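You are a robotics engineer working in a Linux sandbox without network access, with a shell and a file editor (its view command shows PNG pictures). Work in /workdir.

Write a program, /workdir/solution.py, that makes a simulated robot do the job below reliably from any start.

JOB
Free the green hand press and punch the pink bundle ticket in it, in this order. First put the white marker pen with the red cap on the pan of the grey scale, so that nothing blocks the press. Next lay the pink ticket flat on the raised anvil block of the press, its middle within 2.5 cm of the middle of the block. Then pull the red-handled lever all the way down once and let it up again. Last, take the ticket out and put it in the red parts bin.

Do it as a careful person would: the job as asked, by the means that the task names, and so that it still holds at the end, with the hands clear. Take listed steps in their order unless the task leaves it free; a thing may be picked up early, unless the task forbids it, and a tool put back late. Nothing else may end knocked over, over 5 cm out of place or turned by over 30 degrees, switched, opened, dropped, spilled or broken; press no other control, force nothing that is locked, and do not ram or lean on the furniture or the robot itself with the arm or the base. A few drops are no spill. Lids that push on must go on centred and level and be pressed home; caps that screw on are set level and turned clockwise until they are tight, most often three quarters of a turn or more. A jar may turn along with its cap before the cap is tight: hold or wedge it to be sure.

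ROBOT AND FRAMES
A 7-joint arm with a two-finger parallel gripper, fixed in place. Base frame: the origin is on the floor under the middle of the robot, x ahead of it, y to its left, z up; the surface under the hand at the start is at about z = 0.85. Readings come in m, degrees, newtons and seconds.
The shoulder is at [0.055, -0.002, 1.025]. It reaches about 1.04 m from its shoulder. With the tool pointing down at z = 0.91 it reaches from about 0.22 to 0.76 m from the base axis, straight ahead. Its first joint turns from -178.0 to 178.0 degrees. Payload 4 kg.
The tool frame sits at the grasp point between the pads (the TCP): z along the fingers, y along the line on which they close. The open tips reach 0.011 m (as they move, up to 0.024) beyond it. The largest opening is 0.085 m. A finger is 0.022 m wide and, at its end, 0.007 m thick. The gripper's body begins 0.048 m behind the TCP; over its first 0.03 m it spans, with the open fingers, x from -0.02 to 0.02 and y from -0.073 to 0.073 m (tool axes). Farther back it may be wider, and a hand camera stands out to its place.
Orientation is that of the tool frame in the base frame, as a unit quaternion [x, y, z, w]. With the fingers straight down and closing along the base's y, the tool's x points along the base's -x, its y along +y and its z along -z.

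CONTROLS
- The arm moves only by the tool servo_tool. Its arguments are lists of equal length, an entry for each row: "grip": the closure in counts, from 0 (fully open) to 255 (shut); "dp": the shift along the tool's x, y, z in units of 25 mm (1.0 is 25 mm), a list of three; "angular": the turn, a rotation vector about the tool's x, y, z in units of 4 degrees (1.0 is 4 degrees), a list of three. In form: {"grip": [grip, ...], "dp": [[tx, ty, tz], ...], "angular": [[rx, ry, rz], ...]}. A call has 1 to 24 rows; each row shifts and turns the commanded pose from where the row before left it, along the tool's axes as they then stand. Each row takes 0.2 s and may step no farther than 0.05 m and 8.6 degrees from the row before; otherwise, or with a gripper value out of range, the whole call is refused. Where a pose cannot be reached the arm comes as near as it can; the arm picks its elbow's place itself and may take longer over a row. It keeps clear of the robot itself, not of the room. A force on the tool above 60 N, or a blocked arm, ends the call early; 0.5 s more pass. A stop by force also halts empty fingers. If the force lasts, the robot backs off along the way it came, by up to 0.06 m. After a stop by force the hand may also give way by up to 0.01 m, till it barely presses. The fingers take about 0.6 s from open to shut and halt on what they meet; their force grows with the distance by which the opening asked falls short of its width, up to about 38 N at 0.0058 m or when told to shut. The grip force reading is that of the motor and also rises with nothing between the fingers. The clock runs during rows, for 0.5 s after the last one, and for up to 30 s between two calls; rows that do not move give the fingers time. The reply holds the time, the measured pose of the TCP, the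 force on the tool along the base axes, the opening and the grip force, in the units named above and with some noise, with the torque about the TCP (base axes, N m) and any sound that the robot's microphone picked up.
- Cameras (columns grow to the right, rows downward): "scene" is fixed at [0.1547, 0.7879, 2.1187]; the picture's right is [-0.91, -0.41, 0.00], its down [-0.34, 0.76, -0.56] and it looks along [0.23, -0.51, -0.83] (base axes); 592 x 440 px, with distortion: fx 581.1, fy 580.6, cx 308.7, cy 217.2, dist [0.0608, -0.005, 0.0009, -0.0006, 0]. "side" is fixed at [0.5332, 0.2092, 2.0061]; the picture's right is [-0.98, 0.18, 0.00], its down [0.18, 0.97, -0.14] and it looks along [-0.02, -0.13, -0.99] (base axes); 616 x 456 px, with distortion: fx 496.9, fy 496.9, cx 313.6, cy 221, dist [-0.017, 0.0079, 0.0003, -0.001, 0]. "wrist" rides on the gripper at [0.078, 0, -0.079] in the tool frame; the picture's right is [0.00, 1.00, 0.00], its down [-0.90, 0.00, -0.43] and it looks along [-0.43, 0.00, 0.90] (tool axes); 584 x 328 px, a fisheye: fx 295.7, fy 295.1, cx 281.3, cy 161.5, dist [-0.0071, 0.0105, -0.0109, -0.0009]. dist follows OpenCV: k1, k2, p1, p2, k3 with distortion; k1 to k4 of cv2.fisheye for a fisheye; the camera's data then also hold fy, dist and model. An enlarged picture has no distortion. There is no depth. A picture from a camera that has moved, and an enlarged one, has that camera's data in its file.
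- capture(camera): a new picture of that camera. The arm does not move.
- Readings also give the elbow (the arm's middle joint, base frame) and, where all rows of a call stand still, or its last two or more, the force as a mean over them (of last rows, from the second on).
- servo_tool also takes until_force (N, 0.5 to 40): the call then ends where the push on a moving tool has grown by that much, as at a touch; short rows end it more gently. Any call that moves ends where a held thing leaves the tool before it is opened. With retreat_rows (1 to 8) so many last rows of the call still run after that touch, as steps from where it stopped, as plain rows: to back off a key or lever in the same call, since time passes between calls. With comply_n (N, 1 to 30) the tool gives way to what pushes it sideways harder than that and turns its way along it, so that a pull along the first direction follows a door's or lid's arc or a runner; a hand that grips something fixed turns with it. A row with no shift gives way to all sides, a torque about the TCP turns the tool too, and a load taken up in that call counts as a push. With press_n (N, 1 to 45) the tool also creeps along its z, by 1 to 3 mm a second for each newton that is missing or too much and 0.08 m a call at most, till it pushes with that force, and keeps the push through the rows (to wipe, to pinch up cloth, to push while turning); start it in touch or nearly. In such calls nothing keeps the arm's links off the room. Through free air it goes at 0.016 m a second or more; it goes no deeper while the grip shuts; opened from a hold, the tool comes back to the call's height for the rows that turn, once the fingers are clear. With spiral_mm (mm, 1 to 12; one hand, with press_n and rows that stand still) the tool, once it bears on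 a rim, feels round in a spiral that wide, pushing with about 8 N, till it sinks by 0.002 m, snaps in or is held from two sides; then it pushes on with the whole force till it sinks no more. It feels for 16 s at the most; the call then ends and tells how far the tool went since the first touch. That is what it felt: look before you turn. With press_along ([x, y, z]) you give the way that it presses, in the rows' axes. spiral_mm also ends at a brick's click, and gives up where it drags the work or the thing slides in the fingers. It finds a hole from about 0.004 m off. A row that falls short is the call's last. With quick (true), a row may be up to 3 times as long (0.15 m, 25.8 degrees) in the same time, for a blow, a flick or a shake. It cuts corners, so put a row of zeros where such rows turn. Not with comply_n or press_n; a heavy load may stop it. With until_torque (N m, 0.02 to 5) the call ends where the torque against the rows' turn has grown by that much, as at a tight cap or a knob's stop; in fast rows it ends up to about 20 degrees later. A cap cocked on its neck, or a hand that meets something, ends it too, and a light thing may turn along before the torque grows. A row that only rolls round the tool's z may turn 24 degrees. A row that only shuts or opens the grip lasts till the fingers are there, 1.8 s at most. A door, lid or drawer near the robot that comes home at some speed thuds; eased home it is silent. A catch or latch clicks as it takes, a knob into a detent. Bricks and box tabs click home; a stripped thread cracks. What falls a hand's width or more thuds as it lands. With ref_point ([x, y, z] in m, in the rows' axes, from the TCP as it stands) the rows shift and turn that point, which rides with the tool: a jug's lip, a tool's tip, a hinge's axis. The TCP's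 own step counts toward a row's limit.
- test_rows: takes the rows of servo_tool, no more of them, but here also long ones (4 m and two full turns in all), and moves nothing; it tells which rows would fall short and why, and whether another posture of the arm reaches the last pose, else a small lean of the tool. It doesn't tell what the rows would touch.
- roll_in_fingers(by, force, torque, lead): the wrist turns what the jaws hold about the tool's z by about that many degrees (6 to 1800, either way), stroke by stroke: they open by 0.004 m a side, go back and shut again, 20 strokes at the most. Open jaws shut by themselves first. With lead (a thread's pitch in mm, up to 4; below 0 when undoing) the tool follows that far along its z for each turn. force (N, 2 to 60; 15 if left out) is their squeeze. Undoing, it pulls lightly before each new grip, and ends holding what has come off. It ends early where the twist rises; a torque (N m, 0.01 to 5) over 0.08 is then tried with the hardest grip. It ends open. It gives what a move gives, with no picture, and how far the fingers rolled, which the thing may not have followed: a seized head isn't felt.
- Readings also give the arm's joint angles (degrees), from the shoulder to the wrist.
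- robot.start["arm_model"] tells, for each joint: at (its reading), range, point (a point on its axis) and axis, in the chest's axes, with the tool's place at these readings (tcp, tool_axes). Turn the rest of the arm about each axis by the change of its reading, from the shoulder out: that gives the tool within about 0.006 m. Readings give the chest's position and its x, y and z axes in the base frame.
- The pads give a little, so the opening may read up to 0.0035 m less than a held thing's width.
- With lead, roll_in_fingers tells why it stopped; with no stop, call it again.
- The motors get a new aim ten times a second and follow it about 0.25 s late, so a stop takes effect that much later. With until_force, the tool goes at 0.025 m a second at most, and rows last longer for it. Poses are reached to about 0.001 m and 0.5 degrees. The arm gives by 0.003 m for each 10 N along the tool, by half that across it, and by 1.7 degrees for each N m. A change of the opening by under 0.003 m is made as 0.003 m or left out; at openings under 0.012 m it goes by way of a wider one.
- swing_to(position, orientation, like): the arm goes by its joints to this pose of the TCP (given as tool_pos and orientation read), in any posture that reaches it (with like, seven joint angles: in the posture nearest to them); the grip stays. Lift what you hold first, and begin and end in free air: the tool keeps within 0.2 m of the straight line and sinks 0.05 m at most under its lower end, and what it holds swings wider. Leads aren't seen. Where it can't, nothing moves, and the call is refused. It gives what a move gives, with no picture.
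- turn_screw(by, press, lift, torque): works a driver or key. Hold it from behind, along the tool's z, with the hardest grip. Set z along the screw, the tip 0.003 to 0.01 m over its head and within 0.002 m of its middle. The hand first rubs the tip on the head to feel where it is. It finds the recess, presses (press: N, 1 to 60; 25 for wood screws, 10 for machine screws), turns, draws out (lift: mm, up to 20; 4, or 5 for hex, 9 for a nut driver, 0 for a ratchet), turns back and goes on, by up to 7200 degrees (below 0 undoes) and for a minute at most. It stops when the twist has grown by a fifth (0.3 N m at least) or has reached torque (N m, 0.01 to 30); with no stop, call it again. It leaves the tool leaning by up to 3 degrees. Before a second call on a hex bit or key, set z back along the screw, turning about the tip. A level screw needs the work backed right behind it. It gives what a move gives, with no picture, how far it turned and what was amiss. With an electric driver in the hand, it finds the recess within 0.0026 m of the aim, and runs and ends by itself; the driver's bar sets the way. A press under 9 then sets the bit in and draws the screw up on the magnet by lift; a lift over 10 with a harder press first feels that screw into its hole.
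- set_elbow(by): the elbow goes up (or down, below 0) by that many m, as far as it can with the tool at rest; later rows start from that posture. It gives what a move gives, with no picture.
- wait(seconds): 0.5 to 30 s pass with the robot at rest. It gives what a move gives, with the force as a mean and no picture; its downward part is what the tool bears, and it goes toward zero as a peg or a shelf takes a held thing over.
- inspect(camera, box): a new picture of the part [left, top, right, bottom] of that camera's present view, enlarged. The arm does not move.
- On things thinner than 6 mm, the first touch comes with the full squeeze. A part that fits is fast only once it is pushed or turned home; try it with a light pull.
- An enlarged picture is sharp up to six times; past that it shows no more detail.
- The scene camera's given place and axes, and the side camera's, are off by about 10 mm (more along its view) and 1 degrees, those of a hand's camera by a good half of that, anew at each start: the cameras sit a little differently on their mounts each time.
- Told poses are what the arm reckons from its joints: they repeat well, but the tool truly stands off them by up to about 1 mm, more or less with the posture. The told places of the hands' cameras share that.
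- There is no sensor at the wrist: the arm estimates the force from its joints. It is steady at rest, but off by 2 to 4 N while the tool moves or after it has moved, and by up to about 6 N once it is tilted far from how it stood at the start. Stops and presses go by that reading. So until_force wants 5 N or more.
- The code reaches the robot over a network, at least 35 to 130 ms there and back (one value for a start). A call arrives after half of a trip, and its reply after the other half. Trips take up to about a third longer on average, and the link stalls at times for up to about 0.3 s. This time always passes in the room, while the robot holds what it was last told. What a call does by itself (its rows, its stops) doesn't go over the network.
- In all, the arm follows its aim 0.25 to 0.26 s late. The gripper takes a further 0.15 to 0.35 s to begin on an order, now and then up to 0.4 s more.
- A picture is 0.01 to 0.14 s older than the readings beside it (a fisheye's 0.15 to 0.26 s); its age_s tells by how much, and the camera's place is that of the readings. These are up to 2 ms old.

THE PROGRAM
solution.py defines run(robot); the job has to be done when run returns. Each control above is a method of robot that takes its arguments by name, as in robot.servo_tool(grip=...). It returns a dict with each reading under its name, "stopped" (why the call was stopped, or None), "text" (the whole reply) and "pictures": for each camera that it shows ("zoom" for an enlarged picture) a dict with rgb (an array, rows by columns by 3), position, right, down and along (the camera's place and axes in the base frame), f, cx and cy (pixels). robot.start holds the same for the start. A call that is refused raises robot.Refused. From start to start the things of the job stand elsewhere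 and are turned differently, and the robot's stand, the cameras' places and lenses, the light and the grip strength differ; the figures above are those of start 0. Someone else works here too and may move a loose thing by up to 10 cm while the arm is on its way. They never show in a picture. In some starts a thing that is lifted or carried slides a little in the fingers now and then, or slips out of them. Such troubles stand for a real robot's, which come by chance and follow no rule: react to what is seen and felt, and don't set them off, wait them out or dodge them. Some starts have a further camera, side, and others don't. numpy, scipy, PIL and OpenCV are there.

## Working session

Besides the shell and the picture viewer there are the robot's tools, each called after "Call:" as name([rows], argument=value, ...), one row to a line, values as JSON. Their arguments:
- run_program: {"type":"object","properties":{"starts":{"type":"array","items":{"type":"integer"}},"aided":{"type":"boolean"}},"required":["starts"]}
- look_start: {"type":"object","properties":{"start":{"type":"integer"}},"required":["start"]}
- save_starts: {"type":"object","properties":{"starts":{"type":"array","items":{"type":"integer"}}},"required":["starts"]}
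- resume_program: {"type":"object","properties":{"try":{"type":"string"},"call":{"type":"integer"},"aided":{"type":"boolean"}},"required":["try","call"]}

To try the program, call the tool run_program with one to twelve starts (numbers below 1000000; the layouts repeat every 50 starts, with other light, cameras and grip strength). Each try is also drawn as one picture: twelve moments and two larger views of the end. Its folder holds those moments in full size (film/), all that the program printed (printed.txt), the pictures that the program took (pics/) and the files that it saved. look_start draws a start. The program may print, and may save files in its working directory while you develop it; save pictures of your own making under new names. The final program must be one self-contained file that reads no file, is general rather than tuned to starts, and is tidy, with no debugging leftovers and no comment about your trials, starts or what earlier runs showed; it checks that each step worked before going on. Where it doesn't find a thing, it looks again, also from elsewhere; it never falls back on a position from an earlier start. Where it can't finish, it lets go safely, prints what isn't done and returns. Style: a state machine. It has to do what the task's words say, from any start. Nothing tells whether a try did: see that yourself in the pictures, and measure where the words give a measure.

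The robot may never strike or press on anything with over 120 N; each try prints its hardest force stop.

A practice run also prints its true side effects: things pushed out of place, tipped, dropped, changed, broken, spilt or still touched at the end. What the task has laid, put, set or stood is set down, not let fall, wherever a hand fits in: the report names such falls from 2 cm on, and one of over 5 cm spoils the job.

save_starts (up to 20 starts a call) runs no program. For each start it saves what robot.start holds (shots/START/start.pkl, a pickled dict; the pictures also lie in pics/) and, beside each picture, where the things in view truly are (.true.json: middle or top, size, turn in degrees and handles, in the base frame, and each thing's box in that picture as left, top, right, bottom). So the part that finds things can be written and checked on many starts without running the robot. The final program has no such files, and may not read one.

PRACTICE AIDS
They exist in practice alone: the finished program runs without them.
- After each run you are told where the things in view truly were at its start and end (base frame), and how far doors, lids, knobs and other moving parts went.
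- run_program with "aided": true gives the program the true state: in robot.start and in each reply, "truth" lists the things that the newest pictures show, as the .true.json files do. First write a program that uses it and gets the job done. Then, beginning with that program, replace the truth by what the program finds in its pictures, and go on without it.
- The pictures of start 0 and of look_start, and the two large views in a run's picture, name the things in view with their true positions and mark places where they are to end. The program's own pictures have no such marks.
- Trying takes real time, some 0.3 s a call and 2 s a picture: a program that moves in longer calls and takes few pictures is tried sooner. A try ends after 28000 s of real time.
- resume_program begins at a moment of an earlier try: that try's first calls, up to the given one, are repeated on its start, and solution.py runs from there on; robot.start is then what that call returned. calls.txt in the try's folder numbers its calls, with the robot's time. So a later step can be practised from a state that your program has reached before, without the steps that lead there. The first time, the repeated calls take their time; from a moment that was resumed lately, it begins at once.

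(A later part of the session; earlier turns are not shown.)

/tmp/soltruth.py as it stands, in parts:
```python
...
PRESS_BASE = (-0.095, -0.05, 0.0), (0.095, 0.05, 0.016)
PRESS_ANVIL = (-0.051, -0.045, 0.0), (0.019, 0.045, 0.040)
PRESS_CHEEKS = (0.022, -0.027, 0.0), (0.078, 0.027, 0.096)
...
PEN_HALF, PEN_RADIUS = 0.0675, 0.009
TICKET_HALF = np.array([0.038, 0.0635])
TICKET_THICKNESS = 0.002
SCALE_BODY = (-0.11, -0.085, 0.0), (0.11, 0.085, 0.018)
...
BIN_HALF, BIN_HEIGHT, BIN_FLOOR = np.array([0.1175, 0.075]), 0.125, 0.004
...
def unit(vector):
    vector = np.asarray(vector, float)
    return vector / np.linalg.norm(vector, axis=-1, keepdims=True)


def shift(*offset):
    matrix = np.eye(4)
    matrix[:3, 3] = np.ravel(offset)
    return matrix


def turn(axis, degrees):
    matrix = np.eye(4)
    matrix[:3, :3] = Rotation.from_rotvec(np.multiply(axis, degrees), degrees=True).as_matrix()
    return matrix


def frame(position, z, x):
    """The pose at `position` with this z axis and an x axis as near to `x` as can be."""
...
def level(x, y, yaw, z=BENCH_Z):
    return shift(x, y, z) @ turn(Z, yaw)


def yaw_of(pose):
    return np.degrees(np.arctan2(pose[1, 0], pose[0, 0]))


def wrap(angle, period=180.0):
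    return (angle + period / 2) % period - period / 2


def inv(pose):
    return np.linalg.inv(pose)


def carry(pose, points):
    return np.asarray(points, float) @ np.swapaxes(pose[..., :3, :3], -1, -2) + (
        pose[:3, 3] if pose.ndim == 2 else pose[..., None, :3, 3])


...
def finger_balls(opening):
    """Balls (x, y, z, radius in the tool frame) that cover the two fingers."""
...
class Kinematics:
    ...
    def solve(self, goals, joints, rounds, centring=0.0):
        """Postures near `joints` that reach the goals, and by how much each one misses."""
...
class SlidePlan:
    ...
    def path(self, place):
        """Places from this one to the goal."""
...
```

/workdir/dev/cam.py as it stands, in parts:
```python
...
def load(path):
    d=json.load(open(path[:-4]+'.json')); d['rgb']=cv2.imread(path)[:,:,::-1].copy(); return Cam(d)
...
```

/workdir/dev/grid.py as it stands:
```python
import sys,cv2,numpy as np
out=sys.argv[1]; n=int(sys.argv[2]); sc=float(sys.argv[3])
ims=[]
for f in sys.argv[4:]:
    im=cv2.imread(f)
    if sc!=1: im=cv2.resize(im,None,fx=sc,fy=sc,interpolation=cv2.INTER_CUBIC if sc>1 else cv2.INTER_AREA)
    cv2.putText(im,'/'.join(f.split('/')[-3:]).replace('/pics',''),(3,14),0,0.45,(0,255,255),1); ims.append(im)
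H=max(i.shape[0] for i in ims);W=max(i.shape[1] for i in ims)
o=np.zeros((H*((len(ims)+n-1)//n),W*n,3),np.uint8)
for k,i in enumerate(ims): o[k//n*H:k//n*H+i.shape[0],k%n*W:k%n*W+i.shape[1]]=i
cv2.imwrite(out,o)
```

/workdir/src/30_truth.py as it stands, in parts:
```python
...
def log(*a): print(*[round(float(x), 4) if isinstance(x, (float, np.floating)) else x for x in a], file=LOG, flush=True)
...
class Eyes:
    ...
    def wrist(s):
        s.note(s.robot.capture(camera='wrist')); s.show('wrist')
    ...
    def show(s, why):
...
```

View /workdir/dev/m1.png

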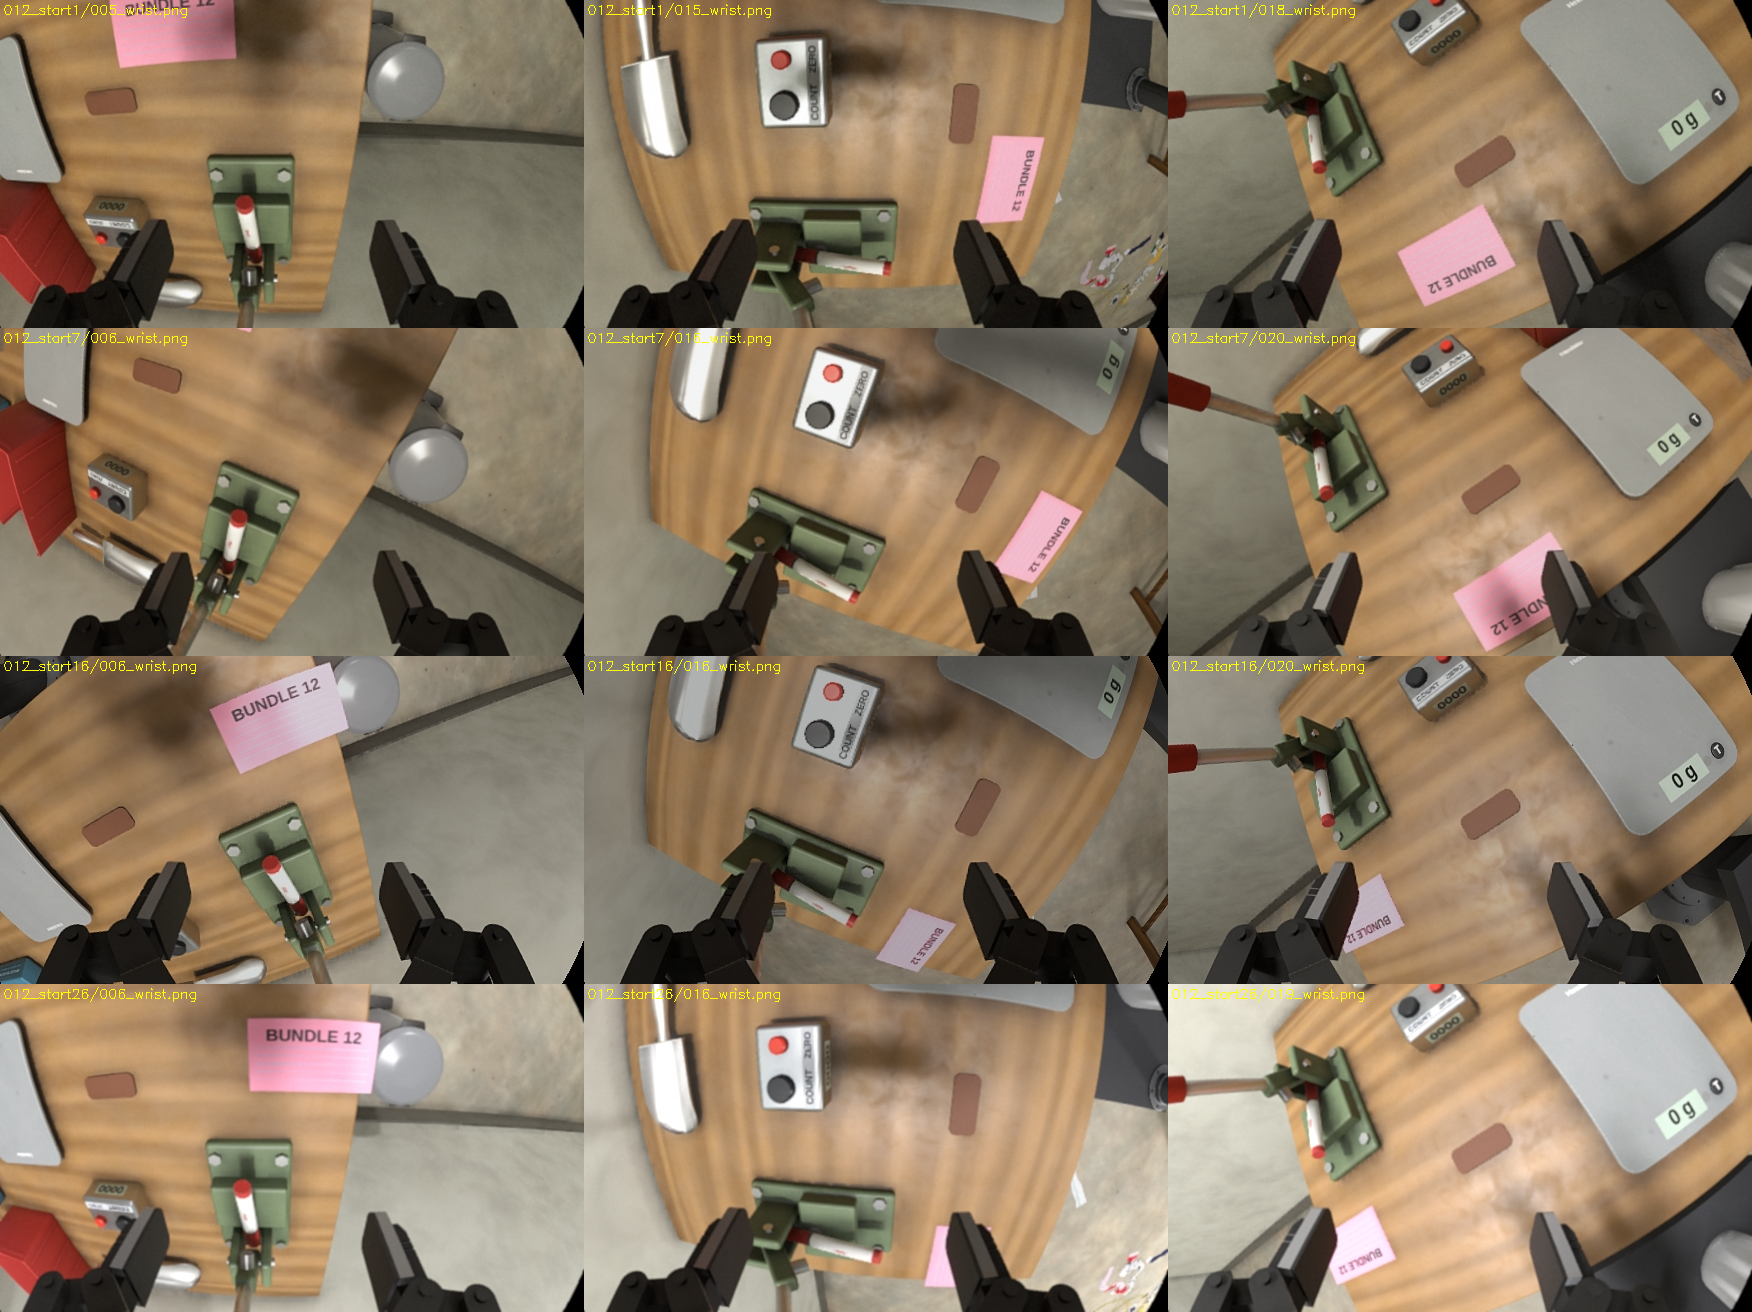

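```bash
cd /workdir && ls -la runs/012_start16 runs/012_start1 runs/011_start16; find . -name "*.pkl" -not -path "./shots/*" | head; cat runs/012_start16/printed.txt | head; head -20 runs/012_start16/calls.txt | cut -c1-200; cat runs/012_start16/pics/016_wrist.json
```

```text
runs/011_start16:
total 1524
drwxr-xr-x  4 agent agent    4096 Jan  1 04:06 .
drwxr-xr-x 22 agent agent    4096 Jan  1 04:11 ..
-rw-r--r--  1 agent agent    7492 Jan  1  1970 calls.txt
drwxr-xr-x  2 agent agent    4096 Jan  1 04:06 film
-rw-r--r--  1 agent agent 1460543 Jan  1  1970 film.png
drwxr-xr-x  2 agent agent    4096 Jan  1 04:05 pics
-rw-r--r--  1 agent agent   19956 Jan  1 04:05 printed.txt
-rw-r--r--  1 agent agent   46471 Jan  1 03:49 solution.py

runs/012_start1:
total 1356
drwxr-xr-x  4 agent agent    4096 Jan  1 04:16 .
drwxr-xr-x 22 agent agent    4096 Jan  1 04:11 ..
-rw-r--r--  1 agent agent    2672 Jan  1  1970 calls.txt
drwxr-xr-x  2 agent agent    4096 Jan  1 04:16 film
-rw-r--r--  1 agent agent 1310061 Jan  1  1970 film.png
-rw-r--r--  1 agent agent    5039 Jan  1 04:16 log.txt
drwxr-xr-x  2 agent agent    4096 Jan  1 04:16 pics
-rw-r--r--  1 agent agent       0 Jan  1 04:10 printed.txt
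-rw-r--r--  1 agent agent   46895 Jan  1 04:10 solution.py

runs/012_start16:
total 1496
drwxr-xr-x  4 agent agent    4096 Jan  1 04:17 .
drwxr-xr-x 22 agent agent    4096 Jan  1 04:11 ..
-rw-r--r--  1 agent agent    2484 Jan  1  1970 calls.txt
drwxr-xr-x  2 agent agent    4096 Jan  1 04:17 film
-rw-r--r--  1 agent agent 1454031 Jan  1  1970 film.png
-rw-r--r--  1 agent agent    4863 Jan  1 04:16 log.txt
drwxr-xr-x  2 agent agent    4096 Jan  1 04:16 pics
-rw-r--r--  1 agent agent       0 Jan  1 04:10 printed.txt
-rw-r--r--  1 agent agent   46895 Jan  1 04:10 solution.py
./runs/010_start4/shots.pkl
1 1.0 s servo_tool
2 3.9 s swing_to
3 6.7 s swing_to
4 9.4 s swing_to
5 9.5 s capture
6 12.3 s swing_to
7 14.8 s swing_to
8 17.3 s swing_to
9 19.8 s swing_to
10 22.3 s swing_to
11 24.8 s swing_to
12 24.9 s capture
13 27.1 s swing_to
14 29.0 s swing_to
15 29.1 s capture
16 30.7 s servo_tool
17 33.7 s swing_to
18 36.5 s swing_to
19 36.5 s capture
20 38.3 s servo_tool
{"position": [0.337, -0.4914, 1.1581], "right": [-0.3385, 0.9284, -0.1537], "down": [0.8416, 0.3718, 0.3917], "along": [0.4208, 0.0033, -0.9072], "f": 295.7, "cx": 281.3, "cy": 161.5, "fy": 295.1, "dist": [-0.0071, 0.0105, -0.0109, -0.0009], "model": "fisheye", "age_s": 0.251}
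```

```bash
cd /workdir && cat > /tmp/f1.py <<'E'
import sys,glob,numpy as np,cv2
rows=[]
for s,i in ((16,2),(26,2),(1,1),(7,5),(23,9),(11,13)):
    S=sorted(glob.glob(f'runs/012_start{s}/pics/*wrist.png'))
    rgb=cv2.imread(S[i])[...,::-1]; L=np.log(cv2.GaussianBlur(rgb.astype(np.float32),(0,0),0.8)+8)
    a=L[...,0]-L[...,1]; b=L[...,2]-L[...,1]
    col=lambda x,lo,hi: cv2.applyColorMap(np.uint8(np.clip((x-lo)/(hi-lo),0,1)*255),cv2.COLORMAP_TURBO)
    rows.append(np.hstack([rgb[...,::-1],col(a+0.42*b,-0.3,0.4),col(b,-0.5,0.3)]))
cv2.imwrite('dev/m1.png',cv2.resize(np.vstack(rows),None,fx=0.85,fy=0.85,interpolation=cv2.INTER_AREA))
E
python3 /tmp/f1.py
```

```text
(no output)
```

View /workdir/dev/m1.png

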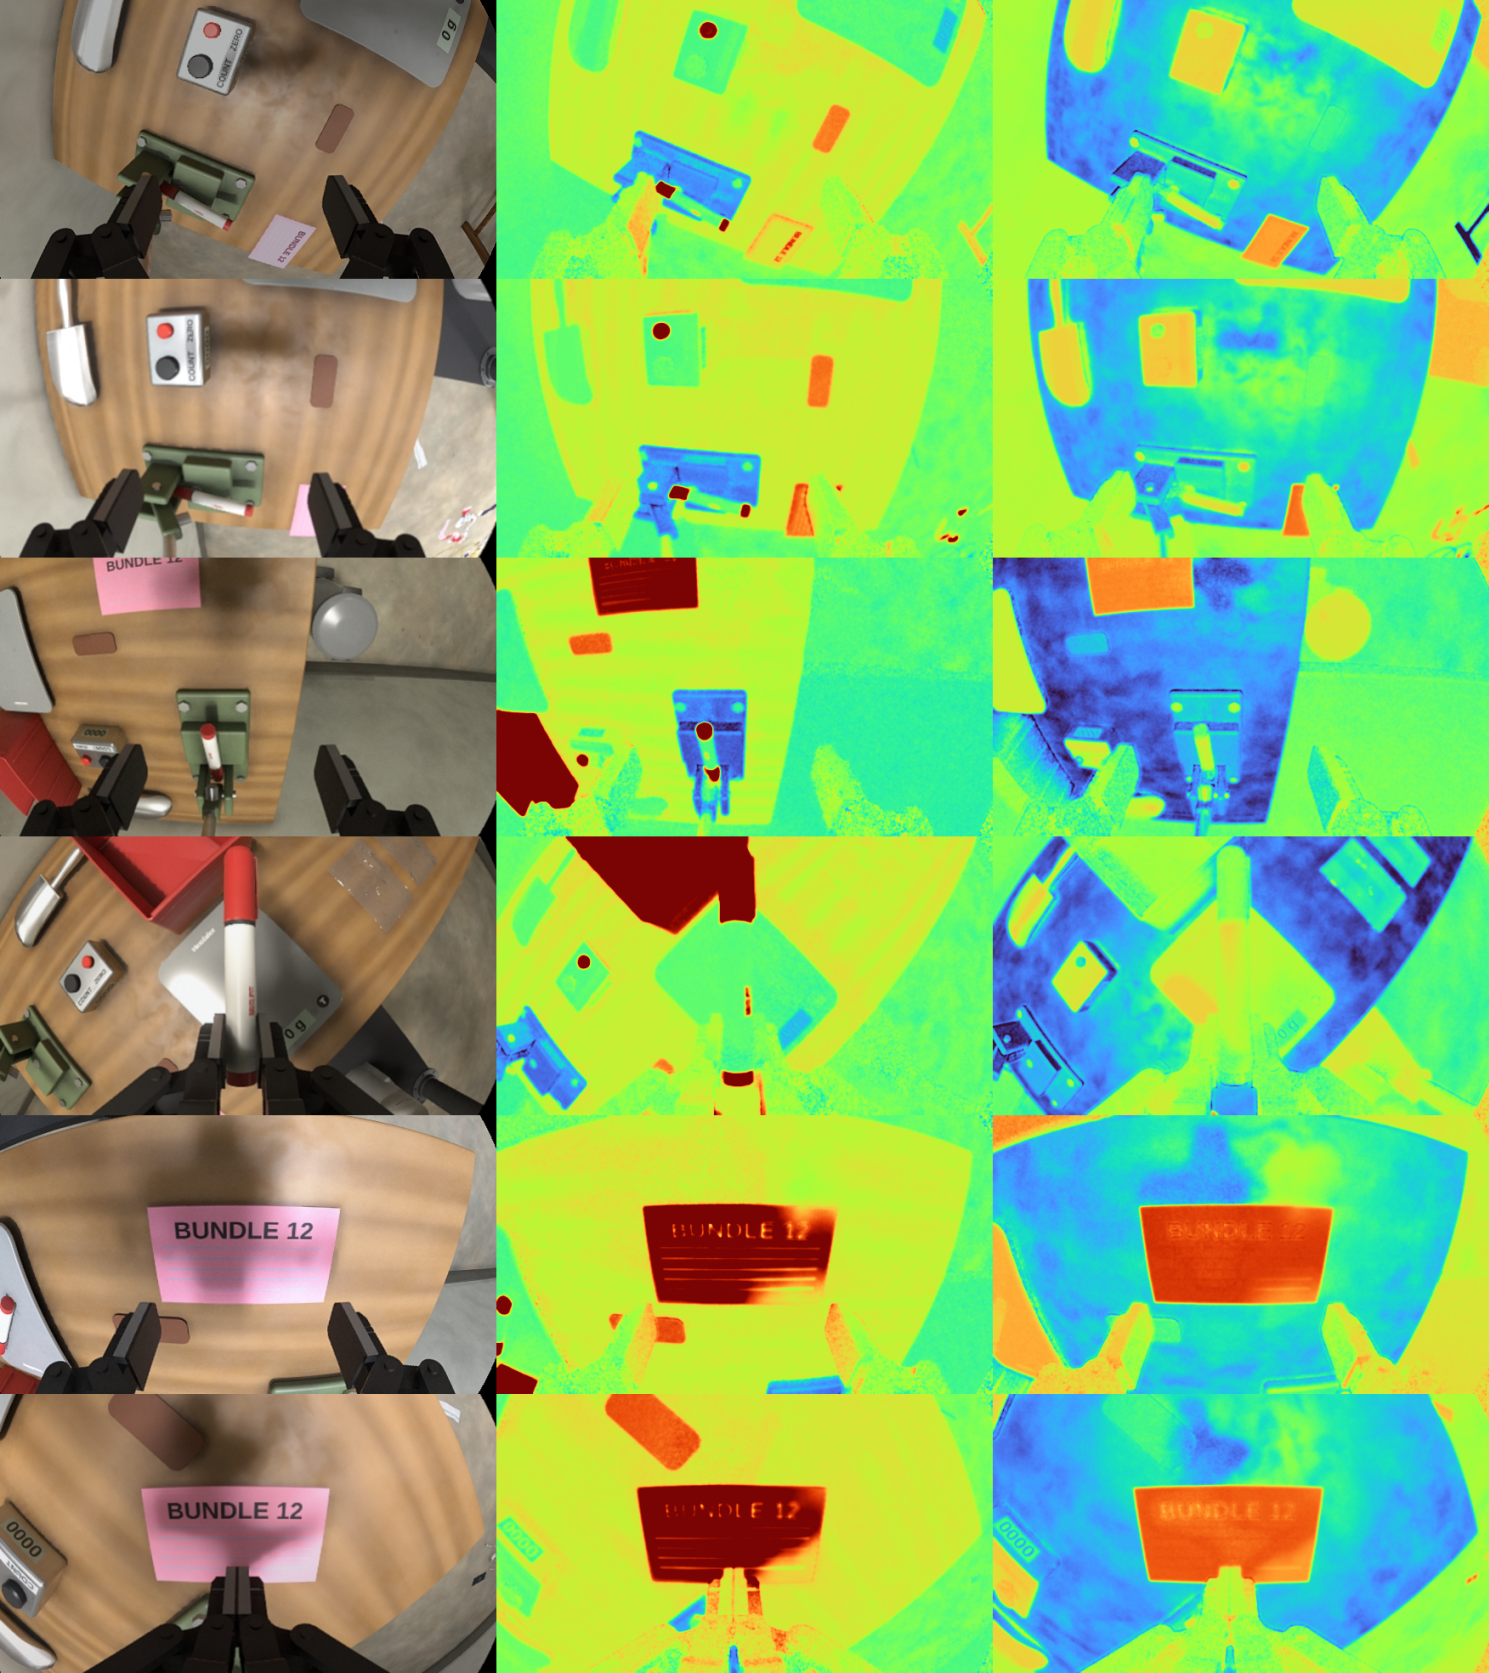

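```bash
cd /workdir && cat > dev/data.py <<'E'
import pickle, glob, json, re, cv2, numpy as np
def start(n): return pickle.load(open(f'/workdir/shots/{n}/start.pkl','rb'))
def pic(path):
    d=json.load(open(path[:-4]+'.json')); d['rgb']=cv2.imread(path)[:,:,::-1].copy(); d['path']=path; return d
def things(n):
    t={}
    for f in glob.glob(f'/workdir/shots/{n}/pics/*.true.json'):
        t.update({k['name']:k for k in json.load(open(f))['things']})
    return t
def old_run(folder):
    """wrist pictures with opening, state and truth (press frame) parsed from the log"""
    files=sorted(glob.glob(folder+'/pics/*wrist.png'))[1:]; out=[]; state=None
    for line in open(folder+'/log.txt'):
        if line.startswith('STATE'): state=line.split()[1]
        if line.startswith('  TRUE wrist'):
            w=float(re.search(r' w (\S+)',line)[1]); t={}
            for name,p,yaw,tilt in re.findall(r'(pen|ticket|bin|scale|tab) \[([^\]]*)\] (-?\d+)/(\w+)',line):
                t[name]=(np.array(p.split(),float)/1000,float(yaw),float(tilt))
            out.append(dict(pic=pic(files[len(out)]),w=w,state=state,t=t))
    return out
E
python3 - <<'E'
import sys; sys.path.insert(0,'/workdir/dev')
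from data import *
R=old_run('/workdir/runs/012_start1')
print([(k['state'],k['w']) for k in R]); print(R[0]['pic']['rgb'][2:6,-6:-2,0], R[0]['pic']['rgb'][300:304,100:104,0])
E
python3 dev/grid.py dev/m1.png 3 1 $(for s in 1 7 16 26; do ls runs/012_start$s/pics/*wrist.png | tail -3; done)
```

```text
[('SURVEY', 0.0853), ('SURVEY', 0.0853), ('SURVEY', 0.0853), ('PICK_PEN', 0.0454), ('PLACE_PEN', 0.0169), ('PLACE_PEN', 0.0169), ('CHECK_PEN', 0.0364), ('FIND_TICKET', 0.0853), ('SLIDE_TICKET', 0.0853), ('SLIDE_TICKET', 0.0), ('SLIDE_TICKET', 0.0), ('FIND_TICKET', 0.0853), ('FIND_TICKET', 0.0853), ('BIN_TICKET', 0.0025), ('BIN_TICKET', 0.0025), ('CHECK_END', 0.0281)]
[[0 2 0 0]
 [0 1 1 1]
 [0 0 0 0]
 [1 0 0 0]] [[18 18 17 17]
 [20 19 17 18]
 [19 18 18 20]
 [19 17 18 21]]
```

View /workdir/dev/m1.png

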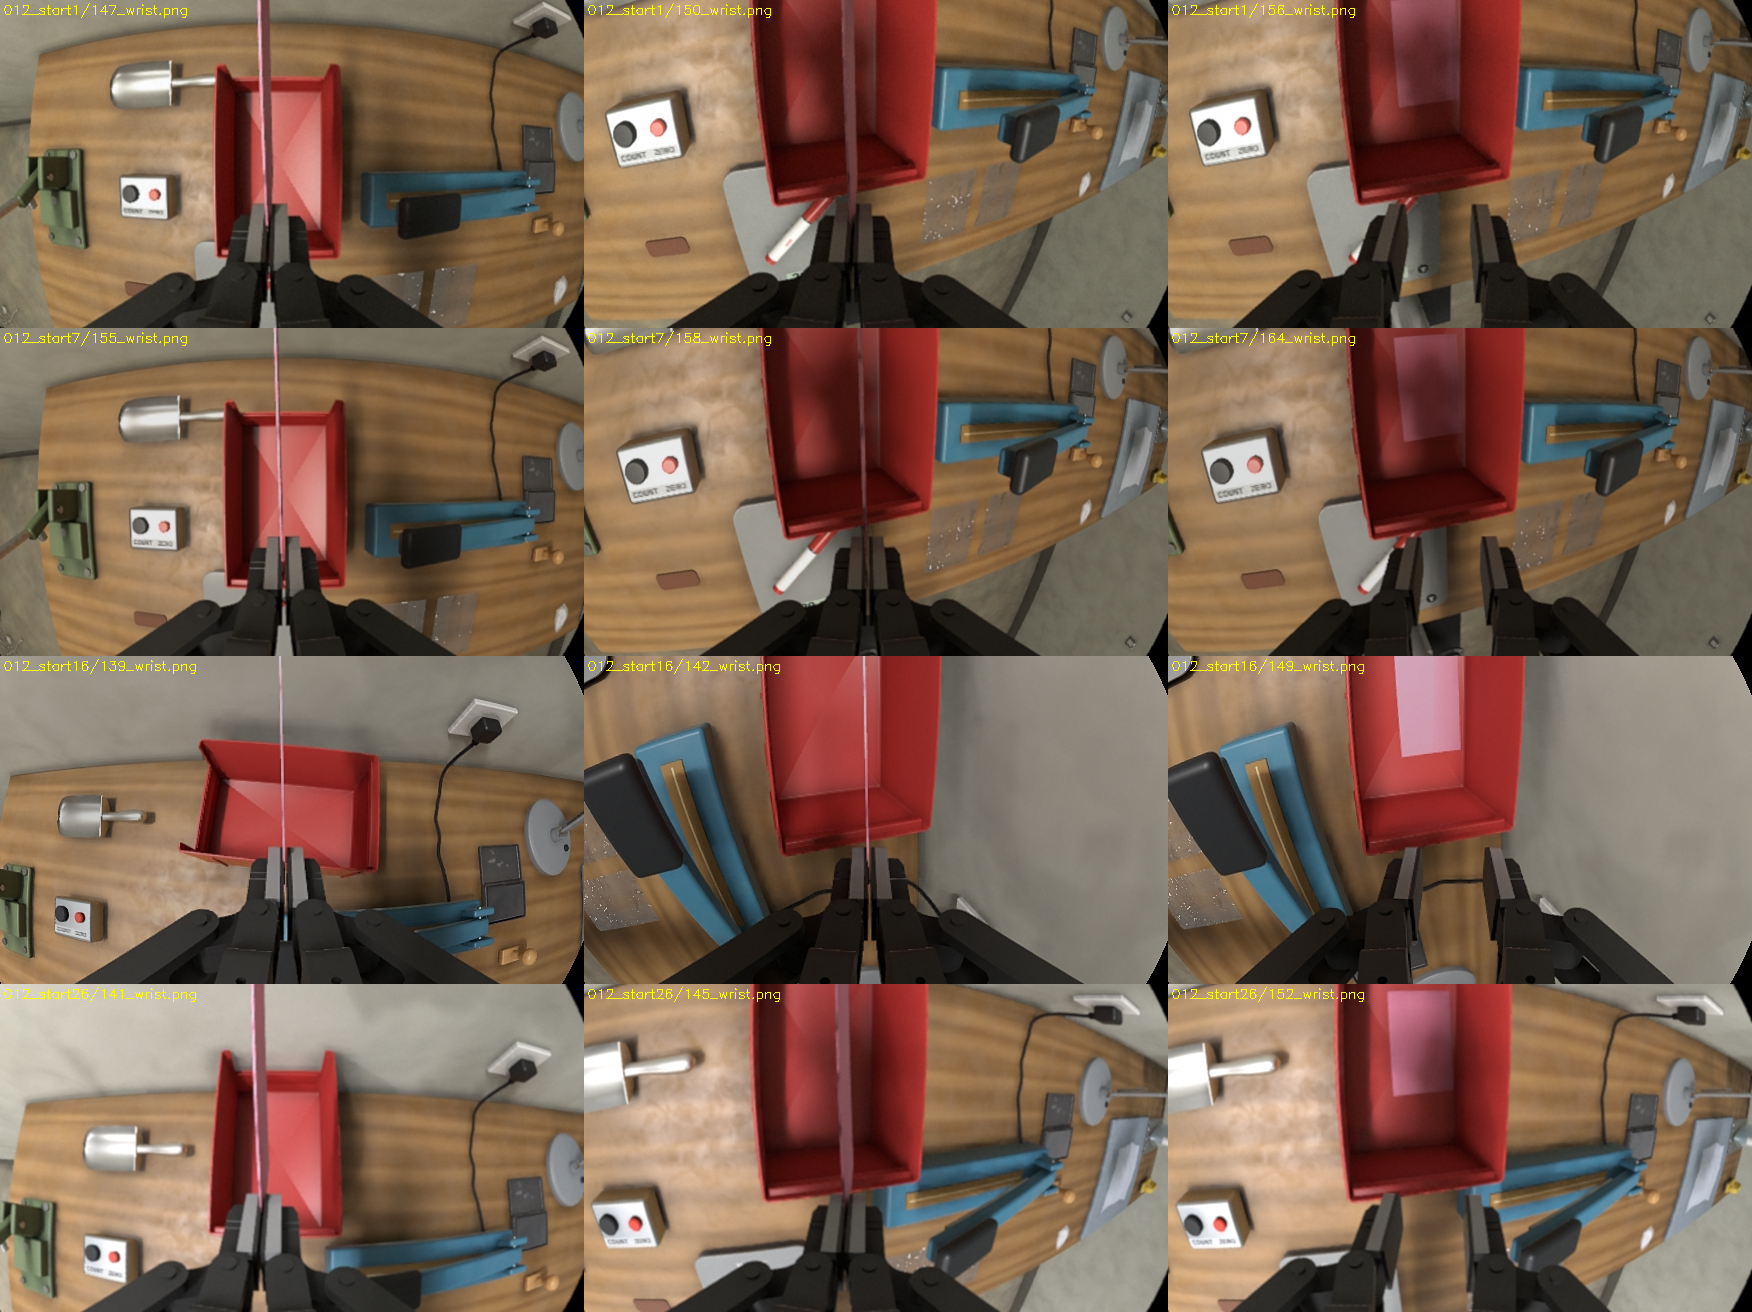

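```bash
cd /workdir && cat > src/30_sight.py <<'E'
# ---------------------------------------------------------------- pictures

def ramp(value, no, yes):
    """Runs from -1 at `no` to 1 at `yes`."""
    return np.clip(2 * (value - no) / (yes - no) - 1, -1, 1)


def all_of(*scores):
    return np.minimum.reduce(scores)


class Picture:
    """A picture as colour scores (1 for yes, -1 for no, NaN where hidden), with its camera."""

    def __init__(self, data, camera, balance, hiding_balls=()):
        self.camera = camera
        self.fisheye = data.get("model") == "fisheye"
        self.focal = np.array([data["f"], data.get("fy", data["f"])])
        self.centre = np.array([data["cx"], data["cy"]])
        self.distortion = np.array(data.get("dist", np.zeros(5)))
        rgb = cv2.GaussianBlur(np.float32(data["rgb"]), (0, 0), 0.7)
        logs = np.log(rgb + 8)
        blue = logs[..., 2] - logs[..., 1]
        warm = logs[..., 0] - logs[..., 1] + 0.42 * blue  # on wood, alike in shade and glare
        wood = (np.abs(warm - 0.085) < 0.12) & (0.085 - 1.42 * blue > 0.36) & (rgb[..., 0] > 60)
        if wood.mean() > 0.08:
            balance = np.median(warm[wood]) - 0.085, np.median(blue[wood]) + 0.36
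        self.balance = balance
        warm, blue = warm - balance[0], blue - balance[1]
        self.features = warm, blue
        self.scores = {
            "green": all_of(ramp(warm, 0.0, -0.2), ramp(blue, 0.12, -0.02)),
            "grey": all_of(ramp(np.abs(warm + 0.02), 0.1, 0.02), ramp(blue, -0.25, -0.08)),
            "red": all_of(ramp(warm, 0.2, 0.65), ramp(blue - 0.12 * warm, 0.1, -0.02)),
            "pink": all_of(ramp(warm, 0.0, 0.12), ramp(blue - 0.12 * warm, -0.12, 0.08)),
            "wood": all_of(ramp(np.abs(warm - 0.085), 0.1, 0.03), ramp(blue, 0.02, -0.1))}
        hidden = np.uint8(rgb.max(axis=2) < 5)
        for *centre, radius in hiding_balls:
            size = self.focal[0] * (radius + 0.004) / np.linalg.norm(centre - camera[:3, 3])
            pixel = self.project(np.array(centre))
            if np.abs(pixel).max() < 2000:
                cv2.circle(hidden, np.round(pixel).astype(int).tolist(), int(1.1 * size), 1, -1)
        for score in self.scores.values():
            score[hidden > 0] = np.nan

    def project(self, points, camera=None):
        x, y, z = np.moveaxis(carry(inv(self.camera if camera is None else camera), points), -1, 0)
        k = self.distortion
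        if self.fisheye:
            radius = np.hypot(x, y) + 1e-9
            angle = np.arctan2(radius, z)
            bend = np.polyval([*k[::-1], 1], np.minimum(angle, 1.3) ** 2)
            plane = np.stack([x, y], -1) * (angle * bend / radius)[..., None]
        else:
            x, y = x / np.maximum(z, 1e-3), y / np.maximum(z, 1e-3)
            square = np.minimum(x * x + y * y, 1)
            bend = np.polyval([k[4], k[1], k[0], 1], square) + 2 * (k[2] * y + k[3] * x)
            plane = np.stack([x * bend + k[3] * square, y * bend + k[2] * square], -1)
        return plane * self.focal + self.centre

    def sample(self, colour, pixels):
        """The colour's score at a two-dimensional array of pixels."""
        return cv2.remap(self.scores[colour], np.float32(np.clip(pixels, -9, 9999)), None,
                         cv2.INTER_LINEAR, borderValue=np.nan)


# ---------------------------------------------------------------- finding things by their shapes

def corners(block, rounding=0.0):
    """Corner points of a block whose upright edges may be rounded."""
    low, high = np.array(block)
    arc = np.radians(np.linspace(0, 90, 5 if rounding else 1))
    inset = rounding * (1 - np.column_stack([np.cos(arc), np.sin(arc)]))
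    ring = np.vstack([(low + high)[:2] / 2 + sign * ((high - low)[:2] / 2 - inset)
                      for sign in product((-1, 1), (-1, 1))])
    return np.array([(*point, z) for point in ring for z in (low[2], high[2])])


def rod(start, end, radius):
    """Points round the two ends of a cylinder along x."""
    return np.array([(x, radius * np.cos(a), radius * np.sin(a))
                     for x in (start, end) for a in np.radians(range(0, 360, 20))])


def patch(block, margin=0.0):
    """Points spread over a block's top or, with a margin, over a band that wide round it."""
    (x0, y0, _), (x1, y1, z) = block
    x, y = np.meshgrid(np.arange(x0 - margin + 0.001, x1 + margin, 0.002),
                       np.arange(y0 - margin + 0.001, y1 + margin, 0.002))
    keep = ((x0 < x) & (x < x1) & (y0 < y) & (y < y1)) != (margin > 0)
    return np.column_stack([x[keep], y[keep], np.full(keep.sum(), z)])


Match = namedtuple("Match", "pose score")
Fit = namedtuple("Fit", "pose matched visible")


class Shape:
    """How a thing looks: the convex parts that have its colour, and coloured level patches.

    A patch is (colour, weight, points); a weight under zero means that the colour is absent.
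    """

    def __init__(self, colour, parts, patches, cell, period=360):
        self.colour, self.parts, self.patches = colour, parts, patches
        self.cell, self.period = cell, period

    def search(self, pictures, around, radius):
        """The level pose, within `radius` of a point and at its height, that suits best."""
        pad = int(max(np.hypot(*points.T[:2]).max() for *_, points in self.patches) / self.cell) + 2
        reach = int(radius / self.cell) + pad
        cells = np.moveaxis(np.indices((2 * reach + 1,) * 2) - reach, 0, -1)
        grid = around + self.cell * np.dstack([cells, 0 * cells[..., 0]])
        layers = []
        for colour, _, points in self.patches:
            seen = [p.sample(colour, p.project(grid + points[0, 2] * Z)) for p in pictures]
            layers.append(np.nansum(seen, axis=0) / len(pictures))
        within = np.hypot(*cells.T) <= reach - pad
        edges = (np.arange(-pad, pad + 2) - 0.5) * self.cell
        best = Match(None, -np.inf)
        for yaw in np.arange(0, self.period, 7.5):
            total = 0
            for layer, (_, weight, points) in zip(layers, self.patches):
                kernel = np.histogram2d(*carry(turn(Z, yaw), points).T[:2], [edges, edges])[0]
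                total += cv2.filter2D(layer, -1, kernel * weight / len(points))
            total = np.where(within, total, -np.inf)
            if total.max() > best.score:
                place = grid[np.unravel_index(total.argmax(), total.shape)]
                best = Match(shift(place) @ turn(Z, yaw), total.max())
        return best

    def outline(self, pose, eye):
        """Points of the silhouette as seen from above, and its direction at each of them."""
        def flatten(points):
            rays = carry(pose, points) - eye
            return rays[:, :2] / np.maximum(-rays[:, 2:], 0.01)

        hulls = [ConvexHull(flatten(part)) for part in self.parts]
        points, directions = [], []
        for part, hull in zip(self.parts, hulls):
            ring = part[hull.vertices]
            for a, b in zip(ring, np.roll(ring, -1, axis=0)):
                count = max(1, round(np.linalg.norm(b - a) / self.cell))
                points.append(a + np.outer(np.arange(count) + 0.5, b - a) / count)
                directions.append(np.tile(unit(b - a), (count, 1)))
        points, directions = np.vstack(points), np.vstack(directions)
        flat = np.column_stack([flatten(points), np.ones(len(points))])
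        outer = np.all([(flat @ hull.equations.T).max(axis=1) > -1e-6 for hull in hulls], axis=0)
        return points[outer], directions[outer]

    def edges(self, picture, camera, pose, reach):
        """Pairs points of the outline with colour edges up to `reach` metres beside them.

        Gives the points, the outline's normals, where the edges are, and how many points show.
        """
        points, directions = self.outline(pose, camera[:3, 3])
        pixels = picture.project(carry(pose, points), camera)
        tangents = picture.project(carry(pose, points + 1e-4 * directions), camera) - pixels
        normals = unit(tangents[:, ::-1] * (-1, 1))
        span = max(3.0, reach * picture.focal[0] / np.linalg.norm(pose[:3, 3] - camera[:3, 3]))
        steps = np.arange(-span - 2, span + 2.1, 0.25)
        profiles = picture.sample(self.colour, pixels[:, None] + steps[:, None] * normals[:, None])
        drops = -10 * ndimage.gaussian_filter1d(profiles, 4, axis=1, order=1, truncate=2.5)
        shown = np.isfinite(drops[:, len(steps) // 2])
        drops = np.nan_to_num(drops)
        best = np.argmax(drops * (1 - 0.3 * (steps / span) ** 2), axis=1)
        found = shown & (drops[np.arange(len(best)), best] > 0.5) & (np.abs(steps[best]) < span)
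        targets = pixels + steps[best, None] * normals
        return points[found], normals[found], targets[found], shown.sum(), len(points)

    def fit(self, pictures, guess, freedom, reach=0.015, camera_freedom=np.zeros(6)):
        """Moves the guess till its outline lies on the pictures' edges.

        A freedom tells how far each of x, y, z and the turns about them may be off. With a camera
        freedom the pictures' cameras are corrected too, all alike.
        """
        spread = np.array([*freedom, *camera_freedom, 0.5])
        free = spread > 0

        def unpack(scaled):
            values = np.zeros(len(spread))
            values[free] = scaled * spread[free]
            moved = shift(values[:3]) @ guess @ turn(values[3:6], 1)
            return moved, shift(values[6:9]) @ turn(values[9:12], 1), values[12]

        def misses(scaled, pairings):
            pose, correction, swell = unpack(scaled)
            return np.concatenate([
                np.sum((picture.project(carry(pose, points), picture.camera @ correction)
                        - targets) * normals, axis=1) + swell
                for picture, (points, normals, targets, *_) in zip(pictures, pairings)])

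        scaled = np.zeros(free.sum())
        for share, tolerance in ((1, 3), (0.6, 2), (0.3, 1), (0.15, 0.7), (0.15, 0.7)):
            pose, correction, _ = unpack(scaled)
            pairings = [self.edges(p, p.camera @ correction, pose, share * reach) for p in pictures]
            for _ in range(3):
                now = misses(scaled, pairings)
                slopes = np.column_stack([(misses(scaled + 1e-3 * step, pairings) - now) / 1e-3
                                          for step in np.eye(len(scaled))])
                weighted = slopes.T / (tolerance ** 2 + now ** 2) / 4
                scaled -= np.linalg.solve(weighted @ slopes + np.eye(len(scaled)),
                                          weighted @ now + scaled)
        pose, correction, swell = unpack(scaled)
        shown, total = np.sum([pairing[3:] for pairing in pairings], axis=0)
        self.last = pairings, swell, correction
        return Fit(pose, np.sum(np.abs(misses(scaled, pairings)) < 1.5) / max(shown, 1), shown / total)


def bin_plates():
    """The bin's floor, side walls, back wall and low front wall."""
    (x, y), z, t = BIN_HALF, BIN_HEIGHT, BIN_FLOOR
    return [((-x, -y, 0), (x, y, t)), ((-x, -y, 0), (x, t - y, z)), ((-x, y - t, 0), (x, y, z)),
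            ((-x, -y, 0), (t - x, y, z)), ((x - t, -y, 0), (x, y, z / 2))]


TICKET_BLOCK = (*-TICKET_HALF, -TICKET_THICKNESS / 2), (*TICKET_HALF, TICKET_THICKNESS / 2)
BIN_WAIST = (*-BIN_HALF, 0), (*BIN_HALF, BIN_HEIGHT / 2)
SCALE_DISPLAY = (-0.1, -0.03, 0), (-0.072, 0.03, 0.018)
PEN_CAP, PEN_BODY, PEN_PLUG = (((a, -0.008, 0), (b, 0.008, 0)) for a, b in (
    (-PEN_HALF, -0.021), (-0.017, 0.057), (0.059, PEN_HALF)))

PRESS = Shape("green", [corners(PRESS_BASE, 0.005), corners(PRESS_ANVIL, 0.004), corners(PRESS_CHEEKS)],
              [("green", 1, patch(PRESS_BASE)), ("green", -0.5, patch(PRESS_BASE, 0.015))],
              0.005, 180)
SCALE = Shape("grey", [corners(SCALE_BODY, 0.016)],
              [("grey", 0.6, patch(SCALE_BODY)), ("grey", -0.6, patch(SCALE_BODY, 0.015)),
               ("green", 0.3, patch(SCALE_DISPLAY))], 0.006)
BIN = Shape("red", [corners(plate) for plate in bin_plates()],
            [("red", 1.2, patch(BIN_WAIST)), ("red", -0.3, patch(BIN_WAIST, 0.06))], 0.008, 180)
TICKET = Shape("pink", [corners(TICKET_BLOCK)],
               [("pink", 1, patch(TICKET_BLOCK)), ("pink", -0.5, patch(TICKET_BLOCK, 0.012))],
               0.004, 180)
PEN = Shape("red", [rod(-PEN_HALF, -0.021, 0.0095), rod(0.059, PEN_HALF, 0.008)],
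            [("red", 0.4, patch(PEN_CAP)), ("grey", 0.4, patch(PEN_BODY)),
             ("red", 0.3, patch(PEN_PLUG)), ("red", -0.2, patch(PEN_CAP, 0.008)),
             ("red", -0.2, patch(PEN_PLUG, 0.008))], 0.003)


E
cat > dev/vis.py <<'E'
import sys,time; sys.path.insert(0,'/workdir/dev')
from data import *
from collections import namedtuple, Counter
from itertools import product
from scipy.spatial import ConvexHull
for f in ('10_base','20_arm','30_sight'): exec(open(f'/workdir/src/{f}.py').read())
np.set_printoptions(precision=1,suppress=True,linewidth=200)
def cam_of(d): return frame(d['position'],d['along'],d['right'])
def true_press(n):
    k=things(n)['snap press anvil']; return level(*k['top'][:2],k['yaw']+90)
def mount_of(n):
    s=start(n); tool=shift(s['tool_pos']); tool[:3,:3]=Rotation.from_quat(s['orientation']).as_matrix(); return inv(tool)@cam_of(s['pictures']['wrist'])
def wrist(k,mount,corr=np.eye(4),bal=(0,0)):
    c=cam_of(k['pic']); tool=c@inv(mount); b=finger_balls(min(k['w'],0.085))
    p=Picture(k['pic'],c@corr,bal,np.column_stack([carry(tool,b[:,:3]),b[:,3]])); p.rgb=k['pic']['rgb']; return p
def draw(p,shape,pose,cam=None,zoom=3,im=None,col=(0,255,255),crop=True):
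    cam=p.camera if cam is None else cam
    im=cv2.resize(p.rgb[...,::-1],None,fx=zoom,fy=zoom,interpolation=cv2.INTER_CUBIC) if im is None else im
    pts,_=shape.outline(pose,cam[:3,3]); px=(p.project(carry(pose,pts),cam)+0.5)*zoom-0.5
    for q in px: cv2.circle(im,(int(round(q[0])),int(round(q[1]))),1,col,-1)
    if not crop: return im
    c=px.mean(0); return cv2.getRectSubPix(im,crop if crop is not True else (600,600),(float(c[0]),float(c[1])))
def err(pose,true,period=360):
    d=inv(true)@pose; return np.r_[d[:3,3]*1000,wrap(yaw_of(d),period)]
def tile(ims,n,path='/workdir/dev/m1.png',sc=1):
    H=max(i.shape[0] for i in ims);W=max(i.shape[1] for i in ims); o=np.zeros((H*((len(ims)+n-1)//n),W*n,3),np.uint8)
    for k,i in enumerate(ims): o[k//n*H:k//n*H+i.shape[0],k%n*W:k%n*W+i.shape[1]]=i
    cv2.imwrite(path,o if sc==1 else cv2.resize(o,None,fx=sc,fy=sc,interpolation=cv2.INTER_AREA))
FLAT=(0.03,0.03,0,0,0,10); CAM=(0.005,0.005,0.005,0.5,0.5,0.5)
E
cat > /tmp/v1.py <<'E'
exec(open('/workdir/dev/vis.py').read())
ims=[]
for n in (1,2,3,7,11,16,18,23,26,28):
    R=old_run(f'/workdir/runs/012_start{n}'); M=mount_of(n); P=true_press(n)
    t=time.time(); V=[wrist(k,M) for k in R[:3]]
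    m=PRESS.search(V,P[:3,3]+(0.01,-0.02,0),0.06); g=m.pose
    if g[:3,0]@P[:3,0]<0: g=g@turn(Z,180)
    f=PRESS.fit(V,g,FLAT,0.015,CAM); c=PRESS.last[2]
    print(n,'score %.2f'%m.score,err(g,P),'fit',err(f.pose,P),'%.2f %.2f swell %.2f'%(f.matched,f.visible,PRESS.last[1]),c[:3,3]*1000,Rotation.from_matrix(c[:3,:3]).as_rotvec(degrees=True).round(2).tolist(),np.round(V[0].balance,2).tolist(),'%.1fs'%(time.time()-t))
    if n in (1,16): ims+=[draw(p,PRESS,f.pose,p.camera@c) for p in V]
tile(ims,3)
E
python3 /tmp/v1.py
```

```text
1 score 0.72 [-5. -5.  0.  0.] fit [ 1.6 -0.3  0.  -0.3] 0.74 0.93 swell -1.92 [ 5.5 -2.7 -0.1] [-0.3, -0.11, 0.27] [-0.009999999776482582, -0.019999999552965164] 0.2s
2 score 0.66 [-10.6  -3.5   0.   -0. ] fit [-0.5  1.7  0.   0.3] 0.75 0.94 swell -1.79 [-0.2 -6.2 -0.8] [-0.17, -0.6, -0.48] [-0.029999999329447746, 0.10000000149011612] 0.2s
3 score 0.69 [-5. -5.  0.  0.] fit [ 1.   1.1  0.  -0.5] 0.76 0.94 swell -1.76 [ 3.4 -1.2 -1.9] [-0.47, -0.2, 0.61] [0.029999999329447746, 0.029999999329447746] 0.2s
7 score 0.57 [-10.  -5.   0.   0.] fit [-1.7 -0.5  0.   0.7] 0.71 0.93 swell -1.83 [  2.4  -6.2 -13.5] [-0.18, -0.67, -0.14] [0.0, -0.0] 0.2s
11 score 0.55 [-5. -5.  0.  0.] fit [ 0.2  0.6  0.  -0.3] 0.69 0.94 swell -2.06 [ 2.3 -2.8 -5.8] [-0.38, -0.31, 0.6] [0.019999999552965164, 0.05000000074505806] 0.2s
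16 score 0.53 [ -5. -15.   0.   0.] fit [ 0.6 -1.1  0.  -0.4] 0.49 0.95 swell -1.73 [ 1.4  1.1 -9.1] [-0.06, -0.46, 0.1] [0.009999999776482582, 0.019999999552965164] 0.2s
18 score 0.60 [-5. -5.  0.  0.] fit [-0.6 -0.4  0.  -0.1] 0.70 0.93 swell -2.01 [ 3.  -3.2 -8.5] [-0.28, -0.03, 0.48] [0.05000000074505806, -0.009999999776482582] 0.2s
23 score 0.59 [-10.  -5.   0.   0.] fit [0.6 1.3 0.  0. ] 0.75 0.94 swell -1.93 [-0.7 -2.  -1.6] [-0.31, -0.32, -0.19] [0.009999999776482582, 0.09000000357627869] 0.2s
26 score 0.76 [-5. -5.  0.  0.] fit [-0.2  0.5  0.  -0.4] 0.71 0.93 swell -1.96 [ 8.5 -3.3 -2.4] [0.13, -0.19, -0.17] [0.0, 0.03999999910593033] 0.2s
28 score 0.63 [-5. -5.  0.  0.] fit [ 1.9  0.4  0.  -0.5] 0.78 0.93 swell -1.81 [ 0.8  0.1 -2. ] [-0.11, -0.13, 0.36] [0.009999999776482582, 0.029999999329447746] 0.2s
```

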